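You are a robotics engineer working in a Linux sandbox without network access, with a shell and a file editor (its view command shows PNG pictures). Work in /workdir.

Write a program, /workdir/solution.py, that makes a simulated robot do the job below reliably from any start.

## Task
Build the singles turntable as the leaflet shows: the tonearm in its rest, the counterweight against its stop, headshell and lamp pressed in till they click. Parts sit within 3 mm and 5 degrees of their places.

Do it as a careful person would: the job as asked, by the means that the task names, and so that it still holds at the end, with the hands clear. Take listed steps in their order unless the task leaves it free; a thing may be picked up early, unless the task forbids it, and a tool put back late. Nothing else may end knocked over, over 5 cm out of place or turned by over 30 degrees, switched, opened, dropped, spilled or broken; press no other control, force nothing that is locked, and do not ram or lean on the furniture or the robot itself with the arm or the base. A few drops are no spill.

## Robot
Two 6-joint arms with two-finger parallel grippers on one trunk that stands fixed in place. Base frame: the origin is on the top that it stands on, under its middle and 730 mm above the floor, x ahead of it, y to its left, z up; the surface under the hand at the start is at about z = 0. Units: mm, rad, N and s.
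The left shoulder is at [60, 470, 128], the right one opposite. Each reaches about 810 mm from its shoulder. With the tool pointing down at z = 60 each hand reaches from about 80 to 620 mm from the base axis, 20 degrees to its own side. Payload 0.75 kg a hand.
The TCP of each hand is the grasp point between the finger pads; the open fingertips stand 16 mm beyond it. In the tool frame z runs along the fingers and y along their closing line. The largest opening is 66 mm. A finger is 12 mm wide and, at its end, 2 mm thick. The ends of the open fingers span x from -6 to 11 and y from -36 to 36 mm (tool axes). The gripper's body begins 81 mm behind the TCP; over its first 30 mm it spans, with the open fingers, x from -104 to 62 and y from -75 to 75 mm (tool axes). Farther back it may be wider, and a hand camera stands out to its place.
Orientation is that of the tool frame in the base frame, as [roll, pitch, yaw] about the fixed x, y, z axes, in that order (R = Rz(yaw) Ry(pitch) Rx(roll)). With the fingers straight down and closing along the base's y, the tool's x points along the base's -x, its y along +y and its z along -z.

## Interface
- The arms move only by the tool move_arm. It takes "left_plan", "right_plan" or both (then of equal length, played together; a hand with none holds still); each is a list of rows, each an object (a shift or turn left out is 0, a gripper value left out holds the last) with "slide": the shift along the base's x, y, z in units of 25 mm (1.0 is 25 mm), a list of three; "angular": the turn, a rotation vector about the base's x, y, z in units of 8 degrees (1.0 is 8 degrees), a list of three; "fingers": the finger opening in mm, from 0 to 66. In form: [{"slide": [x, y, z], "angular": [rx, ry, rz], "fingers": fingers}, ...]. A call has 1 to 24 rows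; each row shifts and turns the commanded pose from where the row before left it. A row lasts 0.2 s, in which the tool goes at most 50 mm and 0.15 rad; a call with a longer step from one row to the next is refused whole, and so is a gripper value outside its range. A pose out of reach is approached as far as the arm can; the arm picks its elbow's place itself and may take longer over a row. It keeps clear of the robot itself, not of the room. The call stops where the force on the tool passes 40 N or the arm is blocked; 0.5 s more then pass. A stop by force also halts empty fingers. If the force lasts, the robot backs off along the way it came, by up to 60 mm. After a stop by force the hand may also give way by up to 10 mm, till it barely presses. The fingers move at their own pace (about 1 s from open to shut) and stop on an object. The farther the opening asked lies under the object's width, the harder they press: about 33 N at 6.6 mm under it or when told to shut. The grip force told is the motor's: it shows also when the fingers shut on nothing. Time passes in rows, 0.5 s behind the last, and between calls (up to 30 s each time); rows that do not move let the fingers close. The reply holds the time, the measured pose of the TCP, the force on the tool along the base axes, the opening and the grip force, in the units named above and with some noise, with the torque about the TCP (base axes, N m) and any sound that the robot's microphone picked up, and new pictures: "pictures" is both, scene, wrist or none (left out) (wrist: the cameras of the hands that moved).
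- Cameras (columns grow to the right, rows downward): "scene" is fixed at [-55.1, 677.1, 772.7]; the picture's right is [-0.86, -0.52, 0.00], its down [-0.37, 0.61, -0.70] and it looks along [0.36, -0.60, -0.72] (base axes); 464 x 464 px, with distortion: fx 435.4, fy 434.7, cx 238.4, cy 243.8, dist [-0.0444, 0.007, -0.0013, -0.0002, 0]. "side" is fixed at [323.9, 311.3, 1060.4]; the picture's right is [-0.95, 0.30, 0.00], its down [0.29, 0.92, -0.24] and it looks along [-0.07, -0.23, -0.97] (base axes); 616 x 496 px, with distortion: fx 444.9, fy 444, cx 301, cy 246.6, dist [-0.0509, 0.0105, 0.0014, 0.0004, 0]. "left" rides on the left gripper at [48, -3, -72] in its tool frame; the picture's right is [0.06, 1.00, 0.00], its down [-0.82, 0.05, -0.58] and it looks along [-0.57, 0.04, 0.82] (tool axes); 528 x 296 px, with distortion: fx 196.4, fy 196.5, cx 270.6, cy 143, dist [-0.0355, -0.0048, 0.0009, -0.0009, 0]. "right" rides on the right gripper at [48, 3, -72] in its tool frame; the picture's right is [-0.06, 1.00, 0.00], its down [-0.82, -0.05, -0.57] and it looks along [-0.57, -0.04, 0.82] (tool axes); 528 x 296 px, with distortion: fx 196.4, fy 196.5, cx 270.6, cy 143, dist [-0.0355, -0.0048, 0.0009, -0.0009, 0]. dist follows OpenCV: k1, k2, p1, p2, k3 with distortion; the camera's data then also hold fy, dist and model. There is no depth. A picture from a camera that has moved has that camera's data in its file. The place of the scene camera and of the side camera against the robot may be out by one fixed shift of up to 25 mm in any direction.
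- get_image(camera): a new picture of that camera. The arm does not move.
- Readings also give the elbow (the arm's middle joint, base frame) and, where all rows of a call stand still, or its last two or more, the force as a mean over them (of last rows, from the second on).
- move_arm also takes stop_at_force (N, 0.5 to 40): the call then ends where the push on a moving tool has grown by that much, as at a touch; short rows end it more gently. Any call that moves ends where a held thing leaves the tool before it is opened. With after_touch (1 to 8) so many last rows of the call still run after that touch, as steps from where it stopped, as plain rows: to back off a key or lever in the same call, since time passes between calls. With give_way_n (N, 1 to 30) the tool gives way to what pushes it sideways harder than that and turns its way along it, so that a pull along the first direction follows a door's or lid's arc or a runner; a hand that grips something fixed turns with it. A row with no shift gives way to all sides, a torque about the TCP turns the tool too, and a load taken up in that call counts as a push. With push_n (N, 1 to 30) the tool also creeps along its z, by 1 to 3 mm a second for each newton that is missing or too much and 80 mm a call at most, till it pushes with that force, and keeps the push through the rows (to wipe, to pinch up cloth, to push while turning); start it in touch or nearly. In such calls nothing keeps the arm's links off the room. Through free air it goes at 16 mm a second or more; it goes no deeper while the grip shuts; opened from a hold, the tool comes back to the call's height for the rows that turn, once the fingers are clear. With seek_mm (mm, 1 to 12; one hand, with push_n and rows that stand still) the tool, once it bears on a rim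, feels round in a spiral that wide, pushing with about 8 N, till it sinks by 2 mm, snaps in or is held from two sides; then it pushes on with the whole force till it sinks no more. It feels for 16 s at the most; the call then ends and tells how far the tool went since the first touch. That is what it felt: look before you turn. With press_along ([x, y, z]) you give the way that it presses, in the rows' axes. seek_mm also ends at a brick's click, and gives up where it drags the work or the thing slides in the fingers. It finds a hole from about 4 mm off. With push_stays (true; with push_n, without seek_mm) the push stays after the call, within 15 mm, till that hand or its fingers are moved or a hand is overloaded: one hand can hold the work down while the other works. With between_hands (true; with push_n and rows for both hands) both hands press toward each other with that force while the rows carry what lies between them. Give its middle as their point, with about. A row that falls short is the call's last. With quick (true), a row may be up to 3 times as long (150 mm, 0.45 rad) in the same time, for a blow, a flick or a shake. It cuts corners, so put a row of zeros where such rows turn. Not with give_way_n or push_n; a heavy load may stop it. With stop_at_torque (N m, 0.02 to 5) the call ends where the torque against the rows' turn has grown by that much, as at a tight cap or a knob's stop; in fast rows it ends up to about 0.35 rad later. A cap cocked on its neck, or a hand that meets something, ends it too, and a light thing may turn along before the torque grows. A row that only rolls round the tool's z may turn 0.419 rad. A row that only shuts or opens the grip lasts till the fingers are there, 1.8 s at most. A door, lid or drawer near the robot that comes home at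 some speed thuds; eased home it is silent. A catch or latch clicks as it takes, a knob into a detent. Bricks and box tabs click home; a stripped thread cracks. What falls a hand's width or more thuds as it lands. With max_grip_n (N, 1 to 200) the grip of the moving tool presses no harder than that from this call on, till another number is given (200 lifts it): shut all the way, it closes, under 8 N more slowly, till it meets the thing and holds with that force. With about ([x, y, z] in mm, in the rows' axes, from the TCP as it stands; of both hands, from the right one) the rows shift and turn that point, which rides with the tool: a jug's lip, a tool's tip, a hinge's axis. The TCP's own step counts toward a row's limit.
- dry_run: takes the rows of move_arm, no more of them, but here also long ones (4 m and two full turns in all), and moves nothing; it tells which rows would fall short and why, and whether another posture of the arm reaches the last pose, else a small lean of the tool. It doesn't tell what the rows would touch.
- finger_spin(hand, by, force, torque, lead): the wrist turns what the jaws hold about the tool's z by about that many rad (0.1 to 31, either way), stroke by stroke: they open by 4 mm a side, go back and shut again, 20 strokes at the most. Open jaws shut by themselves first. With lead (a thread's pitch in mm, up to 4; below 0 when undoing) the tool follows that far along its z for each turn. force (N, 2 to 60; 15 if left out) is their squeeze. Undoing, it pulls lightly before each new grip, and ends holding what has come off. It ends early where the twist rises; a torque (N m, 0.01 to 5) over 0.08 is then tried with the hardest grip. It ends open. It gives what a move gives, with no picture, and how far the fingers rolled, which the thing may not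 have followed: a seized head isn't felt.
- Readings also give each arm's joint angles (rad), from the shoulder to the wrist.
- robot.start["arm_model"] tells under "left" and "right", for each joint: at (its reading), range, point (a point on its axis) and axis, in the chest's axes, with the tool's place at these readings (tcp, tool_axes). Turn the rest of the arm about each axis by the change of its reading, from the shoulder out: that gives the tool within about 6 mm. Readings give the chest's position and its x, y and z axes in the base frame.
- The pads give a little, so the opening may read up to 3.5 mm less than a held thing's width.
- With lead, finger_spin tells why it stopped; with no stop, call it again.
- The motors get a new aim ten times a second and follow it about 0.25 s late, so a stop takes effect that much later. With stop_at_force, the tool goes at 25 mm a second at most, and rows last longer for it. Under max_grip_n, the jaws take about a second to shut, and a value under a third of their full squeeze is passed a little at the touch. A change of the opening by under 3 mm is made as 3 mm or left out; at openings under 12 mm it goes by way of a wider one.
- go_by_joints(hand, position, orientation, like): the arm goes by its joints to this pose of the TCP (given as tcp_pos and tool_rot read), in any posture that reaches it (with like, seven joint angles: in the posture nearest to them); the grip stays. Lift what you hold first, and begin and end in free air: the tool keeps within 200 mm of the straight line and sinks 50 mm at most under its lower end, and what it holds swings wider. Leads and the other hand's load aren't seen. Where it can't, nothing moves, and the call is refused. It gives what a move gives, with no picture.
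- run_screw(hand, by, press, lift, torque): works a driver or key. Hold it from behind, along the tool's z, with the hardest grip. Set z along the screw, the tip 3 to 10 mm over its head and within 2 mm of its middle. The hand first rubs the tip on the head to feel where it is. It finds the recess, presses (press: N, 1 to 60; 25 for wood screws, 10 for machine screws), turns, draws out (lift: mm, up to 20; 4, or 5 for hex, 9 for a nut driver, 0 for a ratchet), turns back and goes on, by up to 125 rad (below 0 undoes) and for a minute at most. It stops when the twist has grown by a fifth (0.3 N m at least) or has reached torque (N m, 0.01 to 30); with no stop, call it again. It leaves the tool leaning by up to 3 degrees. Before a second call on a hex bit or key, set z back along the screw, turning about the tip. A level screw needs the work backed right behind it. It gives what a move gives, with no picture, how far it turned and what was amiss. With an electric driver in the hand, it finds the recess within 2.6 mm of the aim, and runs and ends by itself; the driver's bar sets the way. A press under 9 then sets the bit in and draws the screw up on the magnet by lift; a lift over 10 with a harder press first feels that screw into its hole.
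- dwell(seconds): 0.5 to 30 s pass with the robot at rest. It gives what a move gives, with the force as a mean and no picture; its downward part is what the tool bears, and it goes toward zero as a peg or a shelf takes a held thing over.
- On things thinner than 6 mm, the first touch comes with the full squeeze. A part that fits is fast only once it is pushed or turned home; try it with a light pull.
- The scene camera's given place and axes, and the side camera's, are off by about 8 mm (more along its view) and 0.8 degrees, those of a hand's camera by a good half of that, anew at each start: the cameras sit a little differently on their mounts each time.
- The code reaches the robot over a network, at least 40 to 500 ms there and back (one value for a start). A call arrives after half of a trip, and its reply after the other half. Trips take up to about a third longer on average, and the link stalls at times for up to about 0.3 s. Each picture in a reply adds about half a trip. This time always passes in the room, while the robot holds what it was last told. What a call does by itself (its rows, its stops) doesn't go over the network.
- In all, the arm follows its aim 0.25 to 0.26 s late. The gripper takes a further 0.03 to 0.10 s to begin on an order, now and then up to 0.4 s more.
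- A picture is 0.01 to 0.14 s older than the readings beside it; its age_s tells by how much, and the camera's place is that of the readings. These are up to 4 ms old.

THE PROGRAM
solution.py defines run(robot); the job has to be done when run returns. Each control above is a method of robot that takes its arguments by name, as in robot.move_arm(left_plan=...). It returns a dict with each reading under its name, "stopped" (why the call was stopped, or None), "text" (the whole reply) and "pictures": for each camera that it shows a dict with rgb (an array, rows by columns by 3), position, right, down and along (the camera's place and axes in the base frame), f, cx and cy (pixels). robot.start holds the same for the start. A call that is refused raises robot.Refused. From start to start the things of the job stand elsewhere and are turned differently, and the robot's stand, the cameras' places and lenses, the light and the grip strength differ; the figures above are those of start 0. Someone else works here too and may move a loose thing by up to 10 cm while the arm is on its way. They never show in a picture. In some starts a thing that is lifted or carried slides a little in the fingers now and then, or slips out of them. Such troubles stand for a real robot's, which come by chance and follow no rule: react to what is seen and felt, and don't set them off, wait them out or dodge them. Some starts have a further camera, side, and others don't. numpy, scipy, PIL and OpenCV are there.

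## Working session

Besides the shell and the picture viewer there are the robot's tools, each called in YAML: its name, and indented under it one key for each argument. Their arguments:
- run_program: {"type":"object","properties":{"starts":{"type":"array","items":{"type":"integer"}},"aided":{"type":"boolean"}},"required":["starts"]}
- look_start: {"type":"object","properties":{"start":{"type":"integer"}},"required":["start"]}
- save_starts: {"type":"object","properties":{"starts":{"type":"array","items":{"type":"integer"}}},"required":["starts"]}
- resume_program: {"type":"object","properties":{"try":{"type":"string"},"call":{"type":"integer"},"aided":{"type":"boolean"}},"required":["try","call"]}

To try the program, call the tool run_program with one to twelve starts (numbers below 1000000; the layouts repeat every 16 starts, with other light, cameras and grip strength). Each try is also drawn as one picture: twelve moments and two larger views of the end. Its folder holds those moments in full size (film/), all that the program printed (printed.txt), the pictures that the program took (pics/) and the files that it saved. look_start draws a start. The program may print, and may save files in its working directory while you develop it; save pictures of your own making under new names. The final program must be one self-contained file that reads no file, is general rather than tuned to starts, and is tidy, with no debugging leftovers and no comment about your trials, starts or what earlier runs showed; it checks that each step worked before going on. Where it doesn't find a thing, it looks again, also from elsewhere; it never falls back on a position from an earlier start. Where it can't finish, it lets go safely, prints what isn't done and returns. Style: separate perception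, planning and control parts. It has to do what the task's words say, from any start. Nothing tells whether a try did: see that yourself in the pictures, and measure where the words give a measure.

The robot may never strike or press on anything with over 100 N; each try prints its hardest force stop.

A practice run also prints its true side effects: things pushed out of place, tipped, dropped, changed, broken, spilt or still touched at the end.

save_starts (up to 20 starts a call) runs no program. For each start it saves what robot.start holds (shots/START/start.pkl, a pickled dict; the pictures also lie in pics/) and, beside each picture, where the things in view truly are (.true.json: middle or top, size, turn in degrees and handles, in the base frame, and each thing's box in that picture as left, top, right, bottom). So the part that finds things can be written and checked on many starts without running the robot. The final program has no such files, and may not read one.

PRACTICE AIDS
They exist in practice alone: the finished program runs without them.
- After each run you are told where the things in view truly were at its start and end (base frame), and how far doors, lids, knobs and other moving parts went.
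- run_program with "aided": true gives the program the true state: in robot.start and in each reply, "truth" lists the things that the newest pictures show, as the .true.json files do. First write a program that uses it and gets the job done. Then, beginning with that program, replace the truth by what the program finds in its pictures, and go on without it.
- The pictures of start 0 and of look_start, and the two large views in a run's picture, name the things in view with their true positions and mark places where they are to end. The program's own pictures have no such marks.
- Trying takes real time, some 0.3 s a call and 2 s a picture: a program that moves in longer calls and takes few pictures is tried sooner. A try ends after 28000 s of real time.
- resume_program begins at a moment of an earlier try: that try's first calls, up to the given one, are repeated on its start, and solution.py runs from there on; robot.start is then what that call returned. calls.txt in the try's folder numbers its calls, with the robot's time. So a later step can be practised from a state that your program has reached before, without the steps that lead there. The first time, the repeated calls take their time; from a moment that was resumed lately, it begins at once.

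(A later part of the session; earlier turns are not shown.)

run_program:
  starts: [135,138,139,128,134,129,131,133,136,137,140,143]
  aided: true

```text
start 135: the program ran to its end; ended at 898 s after 376 calls; force stops 0; side effects: none; picture: runs/028_start135/film.png
truly, at the start (base frame, mm): spoked platter middle [240.0, 385.0, 12.0], turned 81.0 degrees; spindle hub middle [112.0, -300.0, 39.0], turned 65.0 degrees; tonearm middle [302.0, -349.0, 45.0], turned -77.0 degrees; centre adapter middle [391.0, -233.0, 17.0], turned 174.0 degrees; counterweight middle [338.0, -269.0, 32.0], turned -77.0 degrees; headshell middle [200.0, -301.0, 35.0], turned -77.0 degrees; stylus lamp middle [209.0, -175.0, 21.0], turned 106.0 degrees; turntable plinth middle [275.0, 50.0, 54.0], turned -90.0 degrees; turntable leaflet middle [544.0, 35.0, 133.0], turned -86.0 degrees; parts board middle [268.0, -280.0, 31.0], turned -77.0 degrees
truly, at the end (base frame, mm): spoked platter middle [280.0, 90.0, 66.0], turned 30.0 degrees; spindle hub middle [280.0, 90.0, 61.0], turned -85.0 degrees; tonearm middle [307.0, -55.0, 91.0], turned -90.0 degrees; centre adapter middle [280.0, 90.0, 86.0], turned -89.0 degrees; counterweight middle [376.0, -55.0, 101.0], turned -90.0 degrees; headshell middle [203.0, -54.0, 97.0], turned -90.0 degrees; stylus lamp middle [178.0, 15.0, 71.0], turned 25.0 degrees; parts board middle [268.0, -280.0, 31.0], turned -77.0 degrees
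Trouble: the right hand does not come to rest where it should.
The turntable is built.

start 138: the program ran to its end; ended at 821 s after 326 calls; force stops 0; side effects: none; picture: runs/028_start138/film.png
truly, at the start (base frame, mm): spoked platter middle [330.0, 375.0, 12.0], turned 8.0 degrees; spindle hub middle [364.0, -175.0, 36.0], turned -68.0 degrees; tonearm middle [266.0, -314.0, 45.0], turned -90.0 degrees; centre adapter middle [69.0, -117.0, 8.0], turned -46.0 degrees; counterweight middle [319.0, -245.0, 32.0], turned -90.0 degrees; headshell middle [177.0, -245.0, 35.0], turned -90.0 degrees; stylus lamp middle [214.0, -169.0, 23.0], turned -11.0 degrees; turntable plinth middle [225.0, 100.0, 54.0], turned -90.0 degrees; turntable leaflet middle [557.0, 129.0, 133.0], turned -87.0 degrees; parts board middle [249.0, -239.0, 31.0], turned -90.0 degrees
truly, at the end (base frame, mm): spoked platter middle [230.0, 140.0, 66.0], turned -59.0 degrees; spindle hub middle [230.0, 140.0, 61.0], turned -162.0 degrees; tonearm middle [257.0, -5.0, 91.0], turned -90.0 degrees; centre adapter middle [230.0, 140.0, 86.0], turned -122.0 degrees; counterweight middle [326.0, -5.0, 101.0], turned -90.0 degrees; headshell middle [153.0, -4.0, 97.0], turned -90.0 degrees; stylus lamp middle [128.0, 65.0, 71.0], turned 147.0 degrees; parts board middle [249.0, -239.0, 31.0], turned -90.0 degrees; turntable plinth middle [225.0, 100.0, 54.0], turned -90.0 degrees
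Trouble: the lamp does not seem to sit right.
The turntable is built.

start 139: the program ran to its end; ended at 813 s after 344 calls; force stops 0; side effects: none; picture: runs/028_start139/film.png
truly, at the start (base frame, mm): spoked platter middle [290.0, 367.0, 12.0], turned 145.0 degrees; spindle hub middle [59.0, -223.0, 39.0], turned 5.0 degrees; tonearm middle [286.0, -391.0, 45.0], turned -81.0 degrees; centre adapter middle [394.0, -120.0, 8.0], turned 165.0 degrees; counterweight middle [328.0, -314.0, 32.0], turned -81.0 degrees; headshell middle [188.0, -335.0, 35.0], turned -81.0 degrees; stylus lamp middle [274.0, -193.0, 7.0], turned 98.0 degrees; turntable plinth middle [225.0, 0.0, 54.0], turned -90.0 degrees; parts board middle [258.0, -319.0, 31.0], turned -81.0 degrees; turntable leaflet middle [555.0, -81.0, 133.0], turned -92.0 degrees
truly, at the end (base frame, mm): spoked platter middle [228.0, 38.0, 66.0], turned 119.0 degrees; spindle hub middle [228.0, 38.0, 61.0], turned -41.0 degrees; tonearm middle [251.0, -108.0, 91.0], turned -91.0 degrees; centre adapter middle [228.0, 38.0, 86.0], turned 134.0 degrees; counterweight middle [320.0, -110.0, 101.0], turned -91.0 degrees; headshell middle [147.0, -106.0, 97.0], turned -91.0 degrees; stylus lamp middle [124.0, -35.0, 71.0], turned -112.0 degrees; parts board middle [258.0, -319.0, 31.0], turned -81.0 degrees
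Trouble: the weight has not gone onto its seat.
Trouble: the lamp does not seem to sit right.
The turntable is built.

start 128: the program ran to its end; ended at 695 s after 309 calls; force stops 0; side effects: none; picture: runs/028_start128/film.png
truly, at the start (base frame, mm): spoked platter middle [340.0, 432.0, 12.0], turned 85.0 degrees; spindle hub middle [498.0, -243.0, 39.0], turned -92.0 degrees; tonearm middle [376.0, -308.0, 45.0], turned -78.0 degrees; centre adapter middle [159.0, -10.0, 8.0], turned 97.0 degrees; counterweight middle [413.0, -229.0, 32.0], turned -78.0 degrees; headshell middle [274.0, -258.0, 35.0], turned -78.0 degrees; stylus lamp middle [320.0, -232.0, 24.0], turned 74.0 degrees; turntable plinth middle [325.0, 100.0, 54.0], turned -90.0 degrees; parts board middle [343.0, -238.0, 31.0], turned -78.0 degrees; turntable leaflet middle [599.0, 160.0, 133.0], turned -96.0 degrees
truly, at the end (base frame, mm): spoked platter middle [329.0, 140.0, 66.0], turned 30.0 degrees; spindle hub middle [330.0, 140.0, 61.0], turned -31.0 degrees; tonearm middle [357.0, -5.0, 91.0], turned -90.0 degrees; centre adapter middle [330.0, 139.0, 86.0], turned 67.0 degrees; counterweight middle [425.0, -6.0, 101.0], turned 90.0 degrees; headshell middle [253.0, -4.0, 97.0], turned -90.0 degrees; stylus lamp middle [228.0, 65.0, 71.0], turned -68.0 degrees; parts board middle [343.0, -238.0, 31.0], turned -78.0 degrees; turntable plinth middle [325.0, 100.0, 54.0], turned -90.0 degrees
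The turntable is built.

start 134: the program ran to its end; ended at 2016 s after 699 calls; force stops 0; side effects: sd lamp on the floor; picture: runs/028_start134/film.png
truly, at the start (base frame, mm): spoked platter middle [212.0, 316.0, 12.0], turned 175.0 degrees; spindle hub middle [330.0, -145.0, 39.0], turned 84.0 degrees; tonearm middle [190.0, -322.0, 45.0], turned -97.0 degrees; centre adapter middle [440.0, -221.0, 8.0], turned 130.0 degrees; counterweight middle [250.0, -259.0, 32.0], turned -97.0 degrees; headshell middle [110.0, -242.0, 35.0], turned -97.0 degrees; stylus lamp middle [140.0, -150.0, 24.0], turned -22.0 degrees; turntable plinth middle [275.0, 50.0, 54.0], turned -90.0 degrees; turntable leaflet middle [573.0, 126.0, 133.0], turned -95.0 degrees; parts board middle [182.0, -245.0, 31.0], turned -97.0 degrees
truly, at the end (base frame, mm): spoked platter middle [280.0, 90.0, 66.0], turned 121.0 degrees; spindle hub middle [280.0, 90.0, 61.0], turned 36.0 degrees; tonearm middle [307.0, -55.0, 91.0], turned -90.0 degrees; centre adapter middle [280.0, 90.0, 86.0], turned 13.0 degrees; counterweight middle [376.0, -55.0, 101.0], turned -90.0 degrees; headshell middle [203.0, -55.0, 97.0], turned -90.0 degrees; stylus lamp middle [-79.0, -209.0, -722.0], turned -139.0 degrees; parts board middle [300.0, -213.0, 54.0], turned -72.0 degrees
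Trouble: the weight has not gone onto its seat.
Trouble: the weight has stuck on its way.
Trouble: the lamp is nowhere to be seen.
Trouble: the lamp lies where no hand can take it.
Trouble: the lamp is nowhere to be seen.
Trouble: the lamp is nowhere to be seen.
Not done: lamp.

start 129: the program ran to its end; ended at 707 s after 314 calls; force stops 0; side effects: none; picture: runs/028_start129/film.png
truly, at the start (base frame, mm): spoked platter middle [294.0, 387.0, 12.0], turned -83.0 degrees; spindle hub middle [89.0, -98.0, 39.0], turned 179.0 degrees; tonearm middle [243.0, -280.0, 45.0], turned -90.0 degrees; centre adapter middle [237.0, -346.0, 8.0], turned -163.0 degrees; counterweight middle [295.0, -211.0, 32.0], turned -90.0 degrees; headshell middle [154.0, -210.0, 35.0], turned -90.0 degrees; stylus lamp middle [206.0, -124.0, 24.0], turned -90.0 degrees; turntable plinth middle [225.0, 100.0, 54.0], turned -90.0 degrees; parts board middle [225.0, -205.0, 31.0], turned -90.0 degrees; turntable leaflet middle [537.0, 23.0, 133.0], turned -83.0 degrees
truly, at the end (base frame, mm): spoked platter middle [230.0, 140.0, 66.0], turned -151.0 degrees; spindle hub middle [229.0, 140.0, 61.0], turned -132.0 degrees; tonearm middle [256.0, -6.0, 91.0], turned -91.0 degrees; centre adapter middle [229.0, 140.0, 86.0], turned 154.0 degrees; counterweight middle [324.0, -7.0, 101.0], turned -91.0 degrees; headshell middle [151.0, -4.0, 97.0], turned -91.0 degrees; stylus lamp middle [127.0, 65.0, 71.0], turned -65.0 degrees; parts board middle [225.0, -206.0, 31.0], turned -90.0 degrees; turntable plinth middle [224.0, 99.0, 54.0], turned -90.0 degrees
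The turntable is built.

start 131: the program ran to its end; ended at 744 s after 329 calls; force stops 0; side effects: none; picture: runs/028_start131/film.png
truly, at the start (base frame, mm): spoked platter middle [247.0, 395.0, 12.0], turned -104.0 degrees; spindle hub middle [495.0, 38.0, 39.0], turned -77.0 degrees; tonearm middle [333.0, -307.0, 45.0], turned -86.0 degrees; centre adapter middle [482.0, -122.0, 8.0], turned -91.0 degrees; counterweight middle [381.0, -234.0, 32.0], turned -86.0 degrees; headshell middle [240.0, -243.0, 35.0], turned -86.0 degrees; stylus lamp middle [270.0, -79.0, 8.0], turned -171.0 degrees; turntable plinth middle [325.0, 100.0, 54.0], turned -90.0 degrees; parts board middle [311.0, -233.0, 31.0], turned -86.0 degrees; turntable leaflet middle [664.0, 54.0, 133.0], turned -92.0 degrees
truly, at the end (base frame, mm): spoked platter middle [330.0, 140.0, 66.0], turned -89.0 degrees; spindle hub middle [330.0, 140.0, 61.0], turned -93.0 degrees; tonearm middle [358.0, -5.0, 91.0], turned -90.0 degrees; centre adapter middle [330.0, 140.0, 86.0], turned -74.0 degrees; counterweight middle [426.0, -5.0, 101.0], turned 90.0 degrees; headshell middle [253.0, -4.0, 97.0], turned -90.0 degrees; stylus lamp middle [228.0, 65.0, 71.0], turned -43.0 degrees; parts board middle [311.0, -234.0, 31.0], turned -86.0 degrees; turntable plinth middle [325.0, 100.0, 54.0], turned -90.0 degrees
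The turntable is built.

start 133: the program ran to its end; ended at 1598 s after 623 calls; force stops 1, the hardest at 40 N; side effects: none; picture: runs/028_start133/film.png
truly, at the start (base frame, mm): spoked platter middle [289.0, 458.0, 12.0], turned -6.0 degrees; spindle hub middle [164.0, -204.0, 39.0], turned -75.0 degrees; tonearm middle [427.0, -312.0, 45.0], turned -79.0 degrees; centre adapter middle [282.0, -331.0, 18.0], turned -10.0 degrees; counterweight middle [466.0, -234.0, 32.0], turned -79.0 degrees; headshell middle [327.0, -260.0, 35.0], turned -79.0 degrees; stylus lamp middle [352.0, -197.0, 24.0], turned 23.0 degrees; turntable plinth middle [325.0, 100.0, 54.0], turned -90.0 degrees; parts board middle [396.0, -241.0, 31.0], turned -79.0 degrees; turntable leaflet middle [605.0, 133.0, 133.0], turned -95.0 degrees
truly, at the end (base frame, mm): spoked platter middle [329.0, 140.0, 66.0], turned -45.0 degrees; spindle hub middle [330.0, 140.0, 61.0], turned 103.0 degrees; tonearm middle [358.0, -5.0, 92.0], turned -90.0 degrees; centre adapter middle [329.0, 140.0, 86.0], turned 68.0 degrees; counterweight middle [427.0, -5.0, 100.0], turned 89.0 degrees; headshell middle [329.0, -262.0, 35.0], turned -78.0 degrees; stylus lamp middle [355.0, -199.0, 24.0], turned 20.0 degrees; parts board middle [398.0, -244.0, 31.0], turned -79.0 degrees; turntable plinth middle [325.0, 100.0, 54.0], turned -90.0 degrees
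Trouble: the adapter is no longer where it was.
Trouble: the adapter or its seat has shifted.
Trouble: the fingers have not got hold of the weight.
Trouble: the right hand does not come to rest where it should.
Trouble: the fingers have not got hold of the headshell.
Trouble: the fingers have not got hold of the headshell.
Trouble: the fingers have not got hold of the headshell.
Trouble: the fingers have not got hold of the headshell.
Trouble: the fingers have not got hold of the headshell.
Trouble: the fingers have not got hold of the headshell.
Trouble: the fingers have not got hold of the headshell.
Trouble: the fingers have not got hold of the headshell.
Trouble: the fingers have not got hold of the headshell.
Trouble: the fingers have not got hold of the headshell.
Trouble: the fingers have not got hold of the headshell.
Trouble: the fingers have not got hold of the headshell.
Not done: headshell, lamp.

start 136: the program ran to its end; ended at 734 s after 314 calls; force stops 0; side effects: none; picture: runs/028_start136/film.png
truly, at the start (base frame, mm): spoked platter middle [348.0, 411.0, 12.0], turned -10.0 degrees; spindle hub middle [168.0, -198.0, 39.0], turned -64.0 degrees; tonearm middle [410.0, -333.0, 45.0], turned -92.0 degrees; centre adapter middle [170.0, -12.0, 8.0], turned 4.0 degrees; counterweight middle [465.0, -266.0, 32.0], turned -92.0 degrees; headshell middle [323.0, -260.0, 35.0], turned -92.0 degrees; stylus lamp middle [361.0, -207.0, 24.0], turned -69.0 degrees; turntable plinth middle [325.0, 50.0, 54.0], turned -90.0 degrees; parts board middle [395.0, -258.0, 31.0], turned -92.0 degrees; turntable leaflet middle [655.0, -49.0, 133.0], turned -86.0 degrees
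truly, at the end (base frame, mm): spoked platter middle [330.0, 91.0, 66.0], turned -46.0 degrees; spindle hub middle [330.0, 90.0, 61.0], turned 85.0 degrees; tonearm middle [357.0, -55.0, 91.0], turned -90.0 degrees; centre adapter middle [329.0, 90.0, 86.0], turned -27.0 degrees; counterweight middle [426.0, -55.0, 101.0], turned -90.0 degrees; headshell middle [253.0, -54.0, 97.0], turned -90.0 degrees; stylus lamp middle [228.0, 15.0, 71.0], turned -161.0 degrees; parts board middle [395.0, -258.0, 31.0], turned -92.0 degrees
Trouble: the weight does not seem to sit right.
The turntable is built.

start 137: the program ran to its end; ended at 1014 s after 389 calls; force stops 0; side effects: none; picture: runs/028_start137/film.png
truly, at the start (base frame, mm): spoked platter middle [238.0, 302.0, 12.0], turned 58.0 degrees; spindle hub middle [402.0, -424.0, 39.0], turned -104.0 degrees; tonearm middle [278.0, -386.0, 45.0], turned -105.0 degrees; centre adapter middle [419.0, -307.0, 17.0], turned -22.0 degrees; counterweight middle [347.0, -333.0, 32.0], turned -105.0 degrees; headshell middle [211.0, -295.0, 35.0], turned -105.0 degrees; stylus lamp middle [311.0, -168.0, 7.0], turned -47.0 degrees; parts board middle [281.0, -309.0, 31.0], turned -105.0 degrees; turntable plinth middle [275.0, 0.0, 54.0], turned -90.0 degrees
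truly, at the end (base frame, mm): spoked platter middle [279.0, 40.0, 66.0], turned 30.0 degrees; spindle hub middle [280.0, 40.0, 61.0], turned -60.0 degrees; tonearm middle [307.0, -105.0, 91.0], turned -90.0 degrees; centre adapter middle [280.0, 40.0, 86.0], turned 55.0 degrees; counterweight middle [376.0, -105.0, 101.0], turned -90.0 degrees; headshell middle [203.0, -104.0, 97.0], turned -90.0 degrees; stylus lamp middle [178.0, -35.0, 71.0], turned -161.0 degrees; parts board middle [281.0, -309.0, 31.0], turned -106.0 degrees
Trouble: the lamp lies where no hand can take it.
Trouble: the lamp lies where no hand can take it.
The turntable is built.

start 140: the program ran to its end; ended at 869 s after 372 calls; force stops 0; side effects: none; picture: runs/028_start140/film.png
truly, at the start (base frame, mm): spoked platter middle [355.0, 379.0, 12.0], turned -16.0 degrees; spindle hub middle [403.0, -351.0, 39.0], turned 94.0 degrees; tonearm middle [386.0, -263.0, 45.0], turned -85.0 degrees; centre adapter middle [207.0, -106.0, 8.0], turned -177.0 degrees; counterweight middle [433.0, -190.0, 32.0], turned -85.0 degrees; headshell middle [291.0, -201.0, 35.0], turned -85.0 degrees; stylus lamp middle [330.0, -124.0, 23.0], turned -34.0 degrees; turntable plinth middle [325.0, 100.0, 54.0], turned -90.0 degrees; parts board middle [362.0, -190.0, 31.0], turned -85.0 degrees; turntable leaflet middle [609.0, 170.0, 133.0], turned -93.0 degrees
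truly, at the end (base frame, mm): spoked platter middle [329.0, 141.0, 66.0], turned -60.0 degrees; spindle hub middle [330.0, 140.0, 61.0], turned -117.0 degrees; tonearm middle [357.0, -5.0, 91.0], turned -90.0 degrees; centre adapter middle [330.0, 140.0, 86.0], turned -163.0 degrees; counterweight middle [426.0, -5.0, 101.0], turned 90.0 degrees; headshell middle [253.0, -4.0, 97.0], turned -90.0 degrees; stylus lamp middle [228.0, 65.0, 71.0], turned -40.0 degrees; parts board middle [362.0, -191.0, 31.0], turned -85.0 degrees; turntable plinth middle [325.0, 100.0, 54.0], turned -90.0 degrees
Trouble: the fingers have not got hold of the headshell.
The turntable is built.

start 143: the program ran to its end; ended at 1302 s after 504 calls; force stops 0; side effects: none; picture: runs/028_start143/film.png
truly, at the start (base frame, mm): spoked platter middle [283.0, 293.0, 12.0], turned 163.0 degrees; spindle hub middle [328.0, -243.0, 41.0], turned -152.0 degrees; tonearm middle [364.0, -416.0, 45.0], turned -77.0 degrees; centre adapter middle [440.0, -224.0, 16.0], turned -149.0 degrees; counterweight middle [400.0, -337.0, 32.0], turned -77.0 degrees; headshell middle [261.0, -368.0, 35.0], turned -77.0 degrees; stylus lamp middle [216.0, -240.0, 7.0], turned -49.0 degrees; turntable plinth middle [275.0, 0.0, 54.0], turned -90.0 degrees; parts board middle [330.0, -347.0, 31.0], turned -77.0 degrees; turntable leaflet middle [570.0, 80.0, 133.0], turned -82.0 degrees
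truly, at the end (base frame, mm): spoked platter middle [280.0, 40.0, 66.0], turned 120.0 degrees; spindle hub middle [280.0, 40.0, 61.0], turned 132.0 degrees; tonearm middle [308.0, -105.0, 91.0], turned -90.0 degrees; centre adapter middle [280.0, 40.0, 86.0], turned -104.0 degrees; counterweight middle [376.0, -105.0, 101.0], turned -90.0 degrees; headshell middle [203.0, -104.0, 97.0], turned -90.0 degrees; stylus lamp middle [178.0, -35.0, 71.0], turned -20.0 degrees; parts board middle [330.0, -347.0, 31.0], turned -77.0 degrees
Trouble: the hub has slipped out of the fingers.
Trouble: the lamp lies where no hand can take it.
Trouble: the lamp has not gone onto its seat.
Trouble: the lamp does not seem to sit right.
The turntable is built.
```

```bash
cd /workdir; cat src/50_plan.py
```

```text
# ======================================================================================
# Planning
# ======================================================================================

class Unable(Exception):
    """A step cannot be done as things stand."""


class Blocked(Unable):
    """An arm has no clear way to where it is to go."""


STANDOFF = 55
LEEWAY = 1.5        # by how much nearer than at first planned a hand may come to things, if need be
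BOTH_WAYS = (0, 180)
MAKESHIFT = 8       # the cost of a grip in which a part cannot be seated


def spins(step):
    return [Pose(turn(Z, angle)) for angle in range(0, 360, step)]


def pointing(compass, tilt):
    """The tool's axes when it points down, leaning by tilt toward a compass direction that its camera faces."""
    return turn(Z, compass) @ turn(Y, 180 - tilt)


def backed(tool, distance):
    return tool @ Pose(t=-distance * Z)


@dataclass(eq=False)
class Grip:
    """A way to hold a part: its pose in the tool's frame, the spot between the pads and its width there."""
    held: Pose
    spot: np.ndarray
    width: float
    cost: float = 0.0

    @property
    def least(self):
        """The least opening that the fingers can read while they hold the part."""
        return max(self.width - 6, 2)

    @property
    def pads(self):
        return self.spot + np.outer((-0.5, 0.5), self.width * Y)

    def holding(self, held):
        return Grip(held, self.spot, self.width, self.cost)


def grips(middle, across, width, cost=0.0, rolls=(0,), leans=range(0, 360, 10)):
    """The grips from all sides that close along a line through a part, from deep ones to those at the very tips."""
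    found = []
    for lean, roll, depth in itertools.product(leans, rolls, (4, 8, 11, 13)):
        R, spot = swing(Y, across) @ turn(Y, lean) @ turn(Z, roll), np.r_[PAD[:2], depth]
        found.append(Grip(Pose(R, middle - R @ spot).inv, spot, width, cost + (depth - 4) ** 2 / 40))
    return found


def makeshifts(middle, across, width, leans=range(0, 360, 20), cost=0):
    """Grips that serve only to get a part up from an awkward place."""
    return grips(middle, across, width, MAKESHIFT + cost, BOTH_WAYS, leans)


def in_view(options):
    """The grips of a slim part, dearer the more the hand's own camera would see it end on."""
    for grip in options:
        grip.cost += (max(40 - degrees_between(grip.held.inv(EYE), Z), 0) / 10) ** 2
    return options


@dataclass
class Misfit:
    """How a part lies against its seat: mm across the way that it goes on, mm short along it, and degrees of tilt."""
    aside: float
    short: float
    tilt: float

    @property
    def none(self):
        return self.aside < 2.8 and abs(self.short) < 3 and self.tilt < 4.8


@dataclass
class Part:
    """What the job needs to know of a part. Its seat, and the way that it goes on, are in its mate's frame."""
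    grips: list
    alike: list         # the turns that leave it as it was
    mate: str
    seat: Pose
    way: np.ndarray
    depth: float        # how far before its seat it first meets its mate
    guides: tuple       # the points of it that have to be in line with its mate
    rests: tuple        # the directions in it that may point up when it lies ready to be taken and seated
    forces: tuple = (7,)        # the pushes that the fingers give it in turn, once it has entered
    button: np.ndarray = None   # where shut fingertips can press it home
    play: tuple = (1, 1, 1)     # by how many degrees it may turn on its seat
    clicks: bool = False
    glides: bool = False        # whether it runs level along its mate up to a stop
    spins: bool = False

    def seats(self, mate):
        return [mate @ self.seat @ turn_ for turn_ in (spins(15) if self.spins else self.alike)]

    def nearest_seat(self, mate, pose):
        return min(self.seats(mate), key=lambda seat: np.linalg.norm(seat.R - pose.R))

    def misfit(self, mate, pose):
        seat, way = self.nearest_seat(mate, pose), mate.R @ self.way
        off = seat(self.guides) - pose(self.guides)
        return Misfit(np.linalg.norm(off - np.outer(off @ way, way), axis=1).max(), (off @ way).min(),
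                      degrees_between(seat.R[:, 2], pose.R[:, 2]))

    def has_entered(self, misfit):
        return misfit.aside < 5 and misfit.short < self.depth - 4 and misfit.tilt < 12

    def slack(self, along):
        """How it may shift on its mate, if by so many mm along its way."""
        return spread(np.maximum(along * np.abs(self.way), 0.6), self.play)


PARTS = {
    "hub": Part(grips(35.5 * Z, Y, 50) + grips(58 * Z, Y, 6.6, 7) + makeshifts(14 * Z, Y, 6.5)
                + makeshifts(35.5 * Z + 17 * Y, Z, 11.7, [0]), spins(15),
                *SEATS["hub"], -Z, 28, (ORIGIN, 30 * Z), (X + Z, Z - X, X, -X)),
    "platter": Part(grips(20 * Z, X + Y, 40.3) + makeshifts(15 * Z, X + Y, 40.3), spins(90),
                    *SEATS["platter"], -Z, 36, (10 * Z, 30 * Z), (Z,), play=(1, 1, 15), spins=True),
    "adapter": Part(grips(5.5 * Z, Y, 37) + grips(7.5 * Z, Y, 37, 1.5) + makeshifts(7 * Z + 11 * Y, Z, 14, [0]), spins(15),
                    *SEATS["adapter"], -Z, 20.8, (ORIGIN, 15 * Z), (Z,)),
    "tonearm": Part(grips(22 * Z, Y, 25.8, 0, BOTH_WAYS) + grips(11 * Z, X, 25.8, 3, BOTH_WAYS)
                    + grips(TUBE - 26 * X, Y, 8.4, 5, BOTH_WAYS) + makeshifts(TUBE - 26 * X, Z, 8.4)
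                    + makeshifts(19 * Z + 4 * Y, Z, 37.7, [0]) + makeshifts(19 * Z - 4 * Y, Z, 37.7, [180]), [Pose()],
                    *SEATS["tonearm"], -Z, 20.9, (ORIGIN, TUBE + REST - PIVOT), (Z,), play=(1, 2.5, 1)),
    "weight": Part(grips(ORIGIN, Y, 31.5) + makeshifts(10 * Y, Z, 20.6, [0]),
                   spins(15) + [spin @ Pose(turn(X, 180)) for spin in spins(15)],
                   *SEATS["weight"], -X, 29.1, (-10 * Z, 10 * Z), (Z, -Z, X, -X), glides=True),
    "headshell": Part(grips(np.array([-28, 0, -3]), Y, 18, 0, BOTH_WAYS) + makeshifts(np.array([-36, 0, -9]), Y, 16.3)
                      + makeshifts(np.array([-28, 0, -5]), Z, 18.9) + makeshifts(np.array([-21.3, 0, 1]), X, 54), [Pose()],
                      *SEATS["headshell"], X, 10, (5 * X, -15 * X), (Z,),
                      (8, 12, 15, 18, 21, 25, 30), clicks=True),
    "lamp": Part(in_view([grip for at in (17, 21, 26, 31, 37) for grip in grips(at * Z, Y, 14, abs(at - 26) / 10)])
                 + makeshifts(23.5 * Z, Z, 47, [0]) + makeshifts(3.5 * Z, Y, 4.6, cost=3), spins(15),
                 *SEATS["lamp"], -Z, 10.9, (ORIGIN, 20 * Z), (X, -X),
                 (6, 9, 12), button=47 * Z, clicks=True)}


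def as_it_rests(name, pose):
    """A loose part's pose, trued up where it stands or lies about level; a round one gets a level y axis."""
    shape, axis = SHAPES[name], pose.R[:, 2]
    rests = [Z, -Z] + ([unit(axis * [1, 1, 0])] if shape.is_round and abs(axis[2]) < 0.5 else [])
    R = next((swing(axis, rest) for rest in rests if degrees_between(axis, rest) < 6), np.eye(3)) @ pose.R
    if shape.is_round:
        R = swing(Z, R[:, 2]) @ turn(Z, bearing(R[:, 2]) if abs(R[2, 2]) < 0.999 else 0)
    return Pose(R, pose(shape.centre) - R @ shape.centre)


@dataclass
class Stance:
    """A hand at a part, to take it or to leave it."""
    hand: str
    grip: Grip
    tool: Pose
    opening: float
    cost: float


PARKING_SPOTS = sorted((np.array([x, y, 0]) for x in range(130, 480, 45) for y in range(-495, 496, 45)),
                       key=lambda spot: np.hypot(0.5 * (spot[0] - 250), spot[1]))


def home(world, hand):
    """The angles at which an arm waits, out of the other's way."""
    linkage = world.linkages[hand]
    return linkage.solve(Pose(pointing(0, 0), linkage.base.t + [230, 0, 110]))


class Planner:
    """Finds clear poses and ways for one hand among the things, with the other arm at home or as given."""

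    def __init__(self, world, hand, other=None, leeway=0.0):
        self.world, self.hand, self.linkage, self.leeway = world, hand, world.linkages[hand], leeway
        other = other or Posture(home(world, OTHER[hand]), WIDEST)
        tool = world.tool(OTHER[hand], other.angles)
        self.things = world.standing()
        self.things.update({name: (SHAPES[name], tool @ world.mean[name]) for name in world.children(OTHER[hand])})
        self.load = [(SHAPES[name], world.mean[name]) for name in world.children(hand)]
        self.robot = [(MAST, Pose()), (GRIPPER, tool), *finger_parts(tool, other.gap),
                      *arm_parts(world.linkages[OTHER[hand]], other.angles)]

    def clearance(self, angles, opening, load=(), without=(), enough=15.0):
        """How near the arm and its load, a list of (shape, pose in the tool), come to anything."""
        tool = self.world.tool(self.hand, angles)
        foot, upper, fore = arm_parts(self.linkage, angles)
        near = [thing for name, thing in self.things.items() if name not in without] + self.robot + [foot]
        moving = [(part, 0) for part in finger_parts(tool, opening)] + [((GRIPPER, tool), 5), (fore, 10)]
        moving += [((shape, tool @ held), 0) for shape, held in load]
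        least = min([height_over_table(*part) - margin for part, margin in moving]
                    + [enough, gap_between((GRIPPER, tool), upper, enough)])
        for (part, margin), thing in itertools.product(moving, near):
            if least > -3:
                least = min(least, gap_between(part, thing, least + margin) - margin)
        return least

    def reach(self, tool):
        """The angles for a pose of the tool and how awkward they are, or None."""
        angles = self.world.angles_for(self.hand, tool)
        room = self.linkage.room(angles)
        if room < 0.04:
            return None
        stretch = max(1.1 - angles[2] + self.linkage.crank, 0)
        strain = np.array([max(0.35 - room, 0) / 0.15, stretch / 0.4, angles[3] / 1.2, angles[5] / 4])
        trouble = sum(max(1 - tool.apart(pose, 100) / 90, 0) for pose in self.world.shunned[self.hand])
        return angles, strain @ strain + 6 * trouble

    # ---- stances

    def stance(self, name, grip, poses, away, under=np.inf):
        """The best stance at a part in any of some like poses; away is how the part moves there or from there."""
        options = []
        for tool in (pose @ grip.held.inv for pose in poses):
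            reached = lean_cost(tool) < under and self.reach(tool)
            if reached:
                options.append((lean_cost(tool) + reached[1], tool))
        best = None
        for (cost, tool), (spare, extra) in itertools.product(sorted(options, key=lambda pair: pair[0]), ((18, 0), (9, 1.5))):
            opening = min(grip.width + spare, WIDEST)
            if cost + extra < under:
                cost += extra + self._crowding(name, grip, tool, opening, away)
                if cost < under:
                    best, under = Stance(self.hand, grip, tool, opening, cost), cost
        return best

    def _crowding(self, name, grip, tool, opening, away):
        """The cost of how near the hand comes to other things at a stance, and on its ways there and back."""
        if min(gap_between(part, (SHAPES[name], tool @ grip.held), 4)
               for part in finger_parts(tool, opening) + [(GRIPPER, tool)]) < 2 - self.leeway:
            return np.inf
        checks = [(tool, opening, 0.6), (tool, grip.width, 0.6), (backed(tool, 5), opening, 2),
                  (backed(tool, 20), opening, 3), (backed(tool, STANDOFF), opening, 4),
                  (tool.moved(away / 3), grip.width, 1.5), (tool.moved(away), grip.width, 3)]
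        cost = 0
        for pose, gap, least in checks:
            reached = self.reach(pose)
            clear = self.clearance(reached[0], gap, without=[name], enough=least + 4) if reached else -9
            if clear < least - self.leeway:
                return np.inf
            cost = max(cost, 4 * (1 - (clear - least) / 4) ** 2)
        return cost

    def taking(self, name, grip, under=np.inf):
        pose = as_it_rests(name, self.world.pose(name))
        return self.stance(name, grip, [pose @ turn_ for turn_ in PARTS[name].alike], 45 * Z, under)

    def leaving(self, name, grip, under=np.inf):
        part, mate = PARTS[name], self.world.pose(PARTS[name].mate)
        return self.stance(name, grip, part.seats(mate), -(part.depth + 15) * mate.R @ part.way, under)

    def parking(self, name, grip, ups, under=np.inf, room=30, takers=HANDS):
        """A stance that lays a held part, with one of some directions up, on a free spot within a taker's reach."""
        shape = SHAPES[name]
        spots = [spot for spot in PARKING_SPOTS if np.linalg.norm(spot - self.linkage.base.t) < 680
                 and any(np.linalg.norm(spot - self.world.linkages[hand].base.t) < 635 for hand in takers)]
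        for level in (Pose(swing(up, Z)) for up in ups):
            fingers = finger_parts(level @ grip.held.inv, min(grip.width + 18, WIDEST))
            lift = max(-height_over_table(shape, level), *(2 - height_over_table(*finger) for finger in fingers))
            poses = [spin @ level.moved(lift * Z - level(shape.centre) * [1, 1, 0]) for spin in spins(30)]
            free = (self._free(name, [pose.moved(spot) for pose in poses], room) for spot in spots)
            for placed in itertools.islice(filter(None, free), 12 * (least_lean_cost(grip, poses) < under)):
                stance = self.stance(name, grip, placed, 45 * Z, under)
                if stance:
                    return stance
        return None

    def _free(self, name, poses, room):
        """Those of a part's poses that keep so far away from all else."""
        others = [thing for other, thing in self.things.items() if other != name] + [(MAST, Pose())]
        return [pose for pose in poses if all(gap_between((SHAPES[name], pose), other, room) >= room for other in others)]

    def poking(self, name):
        """The best stance with the shut fingertips on a part's button, or None."""
        pose, best = self.world.pose(name), None
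        for compass, tilt in itertools.product(range(0, 360, 30), (0, 12)):
            R = pointing(compass, tilt)
            tool = Pose(R, pose(PARTS[name].button) - R @ FINGERTIP)
            reached = [self.reach(backed(tool, back)) for back in (0, STANDOFF)]
            if all(reached) and all(self.clearance(each[0], 0, without=[name]) > 5 for each in reached):
                cost = reached[0][1] + tilt / 6
                if not best or cost < best.cost:
                    best = Stance(self.hand, None, tool, 0, cost)
        return best

    # ---- ways

    def route(self, start, goal, opening):
        """The postures to pass from start to goal through free air: as low as is safe, else by some detour."""
        ends = [(angles, self.clearance(angles, opening, self.load)) for angles in (start, goal)]

        def spare(stops, least):
            """The clearance on a way beyond what is wanted, which is less near the ends; exact only down to least."""
            found = np.inf
            for a, b in itertools.pairwise(stops):
                for angles in np.linspace(a, b, 2 + int(self._distance(a, b) / 20)):
                    wanted = min(15, *(clear - 1.5 + 0.2 * self._distance(angles, end) for end, clear in ends))
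                    found = min(found, self.clearance(angles, opening, self.load) - wanted)
                    if found < least:
                        return found
            return found

        far = bool(np.linalg.norm(self.linkage.pose(start).t - self.linkage.pose(goal).t) > 100)
        best, best_spare = None, -7
        for height in (0, 110, 140, 180, 230, 290, 350)[far:]:
            stops = [start, self._raised(start, height), self._raised(goal, height), goal]
            found = spare(stops, best_spare)
            if found >= 0:
                return stops[1:]
            if found > best_spare:
                best, best_spare = stops, found
        if best_spare < -3:
            best = self._detour(start, goal, lambda a, b: spare([a, b], -2) > -2) or best
        if not best:
            raise Blocked("no clear way for the arm")
        return best[1:]

    def _detour(self, start, goal, is_clear):
        """A way found by growing random clear steps from both ends till they meet, with its corners cut; or None."""
        trees, anchors = ([[start]], [[goal]]), np.array([start, goal, home(self.world, self.hand)])
        for attempt in range(900):
            own, other = trees[attempt % 2], trees[1 - attempt % 2]
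            target = RANDOM.dirichlet((0.4, 0.4, 0.3)) @ anchors + RANDOM.normal([0, -0.1, 0, 0, 0, 0], [0.25] * 5 + [0.6])
            path = min(own, key=lambda path: self._distance(path[-1], target))
            step = path[-1] + (target - path[-1]) * min(RANDOM.uniform(30, 120) / self._distance(path[-1], target), 1)
            if self.linkage.room(step) > 0.04 and is_clear(step, path[-1]):
                own.append(path + [step])
                rest = min(other, key=lambda path: self._distance(path[-1], step))
                if is_clear(rest[-1], step):
                    return cut_corners((own[-1] + rest[::-1])[::1 if own is trees[0] else -1], is_clear)
        return None

    def _distance(self, a, b):
        return float(np.linalg.norm((a - b) * [450, 450, 400, 200, 200, 110]))

    def _raised(self, angles, height):
        """The posture that has the tool at least this high, drawn toward the shoulder where the arm falls short."""
        tool = self.linkage.pose(angles)
        rise = max(height - tool.t[2], 0)
        for share in (0, 0.3, 0.6, 1):
            inward = unit((self.linkage.base.t - tool.t) * [1, 1, 0]) * share * rise
            raised = self.linkage.solve(tool.moved(rise * Z + inward), angles)
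            if self.linkage.room(raised) > 0:
                return raised
        return angles

    def viewpoints(self, target, start, distance=70, earlier=(), without=(), along=Z):
        """Yield (cost, hand, angles) for views of a point, the best first: about along a line, and unlike earlier ones."""
        queue = []
        for compass, tilt, further in itertools.product(range(0, 360, 30), range(-45, 61, 15), (0, 40, 130)):
            tool = backed(Pose(pointing(compass, tilt), target), distance + further)
            reached = self.reach(tool)
            if reached:
                eye = tool(EYE)
                repeated = sum(max(1 - degrees_between(eye - target, other - target) / 45, 0) for other in earlier)
                cost = reached[1] + self._distance(start, reached[0]) / 200 + 8 * repeated + further / 15
                cost += 8 * (1 - abs(unit(eye - target) @ along)) + (tilt / 45) ** 2
                heapq.heappush(queue, (cost, tuple(reached[0]), tuple(eye)))
        things = [thing for name, thing in self.things.items() if name not in without] + self.robot
        things = [(shape.solids, pose) for shape, pose in things]
        spots = target + 10 * np.array([ORIGIN, X, -X, Y, -Y])
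        while queue:
            cost, angles, eye = heapq.heappop(queue)
            if not eye:
                yield cost, self.hand, np.array(angles)
            elif self.clearance(np.array(angles), WIDEST) >= 15:
                free = cast(things, np.array(eye), unit(spots - eye)).distance > np.linalg.norm(spots - eye, axis=1) - 12
                heapq.heappush(queue, (cost + 10 * (1 - free.mean()), angles, ()))


def cut_corners(stops, is_clear):
    """A way without the stops that it can do without."""
    if len(stops) < 3:
        return stops
    onward = next((index for index in range(len(stops) - 1, 1, -1) if is_clear(stops[0], stops[index])), 1)
    return stops[:1] + cut_corners(stops[onward:], is_clear)


def lean_cost(tool):
    """A tool works best pointing down."""
    lean = np.degrees(np.arccos(np.clip(-tool.R[2, 2], -1, 1)))
    return (lean / 22) ** 2 + (max(lean - 50, 0) / 8) ** 2 if lean < 80 else np.inf


def least_lean_cost(grip, poses):
    return min(lean_cost(pose @ grip.held.inv) for pose in poses)


def nearest_tool(poses, held, like):
    """The tool's pose for that one of a part's like poses which needs the least turn from an earlier choice."""
    return min((pose @ held.inv for pose in poses), key=lambda tool: np.linalg.norm(tool.R - like.R))


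@dataclass
class Handover:
    """The stances of two hands that meet in mid-air, and the cost of that and of seating the part after it."""
    giving: Stance
    taking: Stance
    cost: float


HANDING, PARKING, STRANDED = 12, 18, 50     # the costs of a handover, of a new grip from the table, and of neither


def seating_grips(world, name):
    """The grips that suit a part's seat, each after the least that it can cost there, the cheapest first."""
    seats = PARTS[name].seats(world.pose(PARTS[name].mate))
    bounds = [(grip.cost + least_lean_cost(grip, seats), grip) for grip in PARTS[name].grips]
    return sorted((pair for pair in bounds if pair[0] < MAKESHIFT), key=lambda pair: pair[0])


class Relay:
    """Plans how a part gets from a giver's grip into one that seats it: by way of the other hand, or of the table."""

    def __init__(self, world, name, giver, leeway=0.0):
        self.world, self.name, self.least, self.onward = world, name, 4 - leeway, {}
        self.giver, self.taker = (Planner(world, hand, leeway=leeway) for hand in (giver, OTHER[giver]))
        part, options = PARTS[name], seating_grips(world, name)
        self.seaters = [planner.hand for planner in (self.giver, self.taker)
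                        if any(planner.leaving(name, grip, 12) for _, grip in options[:24])]
        self.detour = np.inf
        if self.seaters == [giver]:
            self.back = Relay(world, name, OTHER[giver])
            self.detour = PARKING + 4 if any(self.back.parking(grip, 12) for _, grip in options[:2]) else np.inf
            options += [(HANDING + grip.cost - MAKESHIFT, grip) for grip in part.grips if grip.cost >= MAKESHIFT]
        self.options = [(bound, grip, grip.holding(grip.held @ turn_)) for bound, grip in options
                        for turn_ in part.alike[::2 if len(part.alike) > 4 else 1]]
        self.axes = np.array([turned.held.R[2] for _, _, turned in self.options]).reshape(-1, 3)
        self.probes = np.array([turned.held.inv(self._edges(turned.width)) for _, _, turned in self.options])

    def parking(self, grip, under):
        """The giver's stance to lay the part ready for a hand that can seat it, if that costs under so much."""
        return self.giver.parking(self.name, grip, PARTS[self.name].rests, under, takers=self.seaters)

    @staticmethod
    def _edges(width):
        """Points along the edges of the open and the shut fingers."""
        return np.vstack([pose(shape.solids[0].corners[:4] * (1 - share) + shape.solids[0].corners[4:] * share)
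                          for opening in (width, width + 12) for shape, pose in finger_parts(Pose(), opening)
                          for share in (0, 0.15, 0.35)])

    def handover(self, grip, under):
        """The best handover from a grip, if it costs under so much."""
        facing = np.flatnonzero(self.axes @ grip.held.R[2] < 0.25)
        if not len(facing):
            return None
        probes = grip.held(self.probes[facing])
        gaps = np.min([shape.distance(pose.inv(probes.reshape(-1, 3))).reshape(len(facing), -1).min(1)
                       for shape, pose in finger_parts(Pose(), grip.width)], 0)
        best, tries = None, 0
        bounds = np.array([self.options[index][0] for index in facing]) + HANDING + self._tightness(gaps)
        for bound, index in sorted(zip(bounds, facing)):
            if bound >= under or tries > (8 if best else 16):
                break
            least, second, turned = self.options[index]
            cost = HANDING + self._tightness(self._gap(grip, turned))
            if cost + least < under:
                cost += self._onward(second, least)
                meeting = cost < under and self._meeting(grip, turned, under - cost)
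                tries += cost < under or second.cost >= MAKESHIFT
                if meeting:
                    best = Handover(*meeting, cost + meeting[0].cost)
                    under = best.cost - 0.5
        return best

    def _tightness(self, gap):
        return np.where(gap < self.least, np.inf, (9 - np.minimum(gap, 9)) ** 2 / 8)

    def _onward(self, grip, least):
        """The cost of getting the part from one of the taker's grips to its seat."""
        if grip not in self.onward and grip.cost < MAKESHIFT:
            stance = self.taker.leaving(self.name, grip, 20)
            self.onward[grip] = grip.cost + stance.cost if stance else least + self.detour
        elif grip not in self.onward:
            handover = self.back.handover(grip, HANDING + 8)
            self.onward[grip] = least - HANDING + handover.cost if handover else np.inf
        return self.onward[grip]

    def _gap(self, first, second):
        """How near the two hands come to each other, as the one closes in and the other lets go."""
        def hand(grip, spare, back):
            tool = backed(grip.held.inv, back)
            return [(part, 0) for part in finger_parts(tool, min(grip.width + spare, WIDEST))] + [((GRIPPER, tool), 5)]

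        if min(gap_between(part, (SHAPES[self.name], Pose()), 4) for part, _ in hand(second, 12, 0)) < 2:
            return 0.0
        least = 9.0
        for one, other in (((0, 0), (12, 0)), ((0, 0), (0, 0)), ((12, 0), (0, 0)), ((0, 0), (12, 15)), ((12, 15), (0, 0))):
            for (a, margin), (b, more) in itertools.product(hand(first, *one), hand(second, *other)):
                if least > self.least:
                    least = min(least, gap_between(a, b, least + margin + more) - margin - more)
        return least

    def _meeting(self, first, second, under):
        """The stances of the giver and the taker at the handiest place to meet, or None."""
        giver, taker = self.giver, self.taker
        across = unit(first.held.R[2] - second.held.R[2])
        onward = unit(taker.linkage.base.t - giver.linkage.base.t)
        options = []
        for roll, yaw, x, z in itertools.product(range(0, 360, 30), (-25, 0, 25), (250, 340), (200, 280)):
            pose = Pose(turn(Z, yaw) @ turn(onward, roll) @ swing(across, onward), (x, 0, z))
            tools = [pose @ grip.held.inv for grip in (first, second)]
            reached = [max(tool.R[2, 2] for tool in tools) < 0.2 and each.reach(tool)
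                       for each, tool in zip((giver, taker), tools)]
            if all(reached):
                options.append((0.3 * (reached[0][1] + reached[1][1]) + (z - 200) / 200, tools, reached[0][0]))
        for cost, tools, angles in sorted(options, key=lambda option: option[0])[:8]:
            near = Planner(self.world, taker.hand, Posture(angles, first.width))
            ways = [taker.reach(backed(tools[1], back)) for back in (STANDOFF, 22, 0)]
            if (cost < under and all(ways) and giver.reach(backed(tools[0], STANDOFF))
                    and giver.clearance(angles, first.width, [(SHAPES[self.name], first.held)], [self.name]) >= 15
                    and all(near.clearance(way[0], second.width, (), [self.name], 3) >= 2 for way in ways)):
                return [Stance(each.hand, grip, tool, min(grip.width + 12, WIDEST), cost)
                        for each, grip, tool in zip((giver, taker), (first, second), tools)]
        return None


def choose_grip(world, name, leeway=0.0):
    """The best stance to take a part: to seat it with that hand, else with the other, else to lay it ready; or None."""
    part = PARTS[name]
    loose = [as_it_rests(name, world.pose(name)) @ turn_ for turn_ in part.alike]
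    seats = part.seats(world.pose(part.mate))
    planners = [Planner(world, hand, leeway=leeway) for hand in HANDS]
    bounds = [(grip.cost + least_lean_cost(grip, loose), least_lean_cost(grip, seats), grip) for grip in part.grips]
    best, under = None, 30.0
    for (first, last, grip), planner in itertools.product(sorted(bounds, key=lambda each: each[0] + each[1]), planners):
        take = (grip.cost < MAKESHIFT and first + last < under
                and planner.taking(name, grip, under - grip.cost - last))
        leave = take and planner.leaving(name, grip, under - grip.cost - take.cost)
        if leave:
            best, under = take, grip.cost + take.cost + leave.cost - 0.3
    if under < HANDING + 3:
        return best
    relays, found, under = {hand: Relay(world, name, hand, leeway) for hand in HANDS}, 0, under if best else np.inf
    for (first, _, grip), planner in itertools.product(sorted(bounds, key=lambda each: each[0]), planners):
        allowed = min(under - HANDING, 25)
        take = found < 4 and first < allowed and planner.taking(name, grip, allowed - grip.cost)
        if take:
            cost = grip.cost + take.cost
            onward = min(under - cost, STRANDED)
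            parked = relays[planner.hand].parking(grip, min(onward - PARKING, 12))
            onward = PARKING + parked.cost if parked else onward
            handover = relays[planner.hand].handover(grip, onward)
            if parked or handover or not best:
                best, under = take, cost + (handover.cost if handover else onward) - 1
                found += under < HANDING + PARKING
    return best
```

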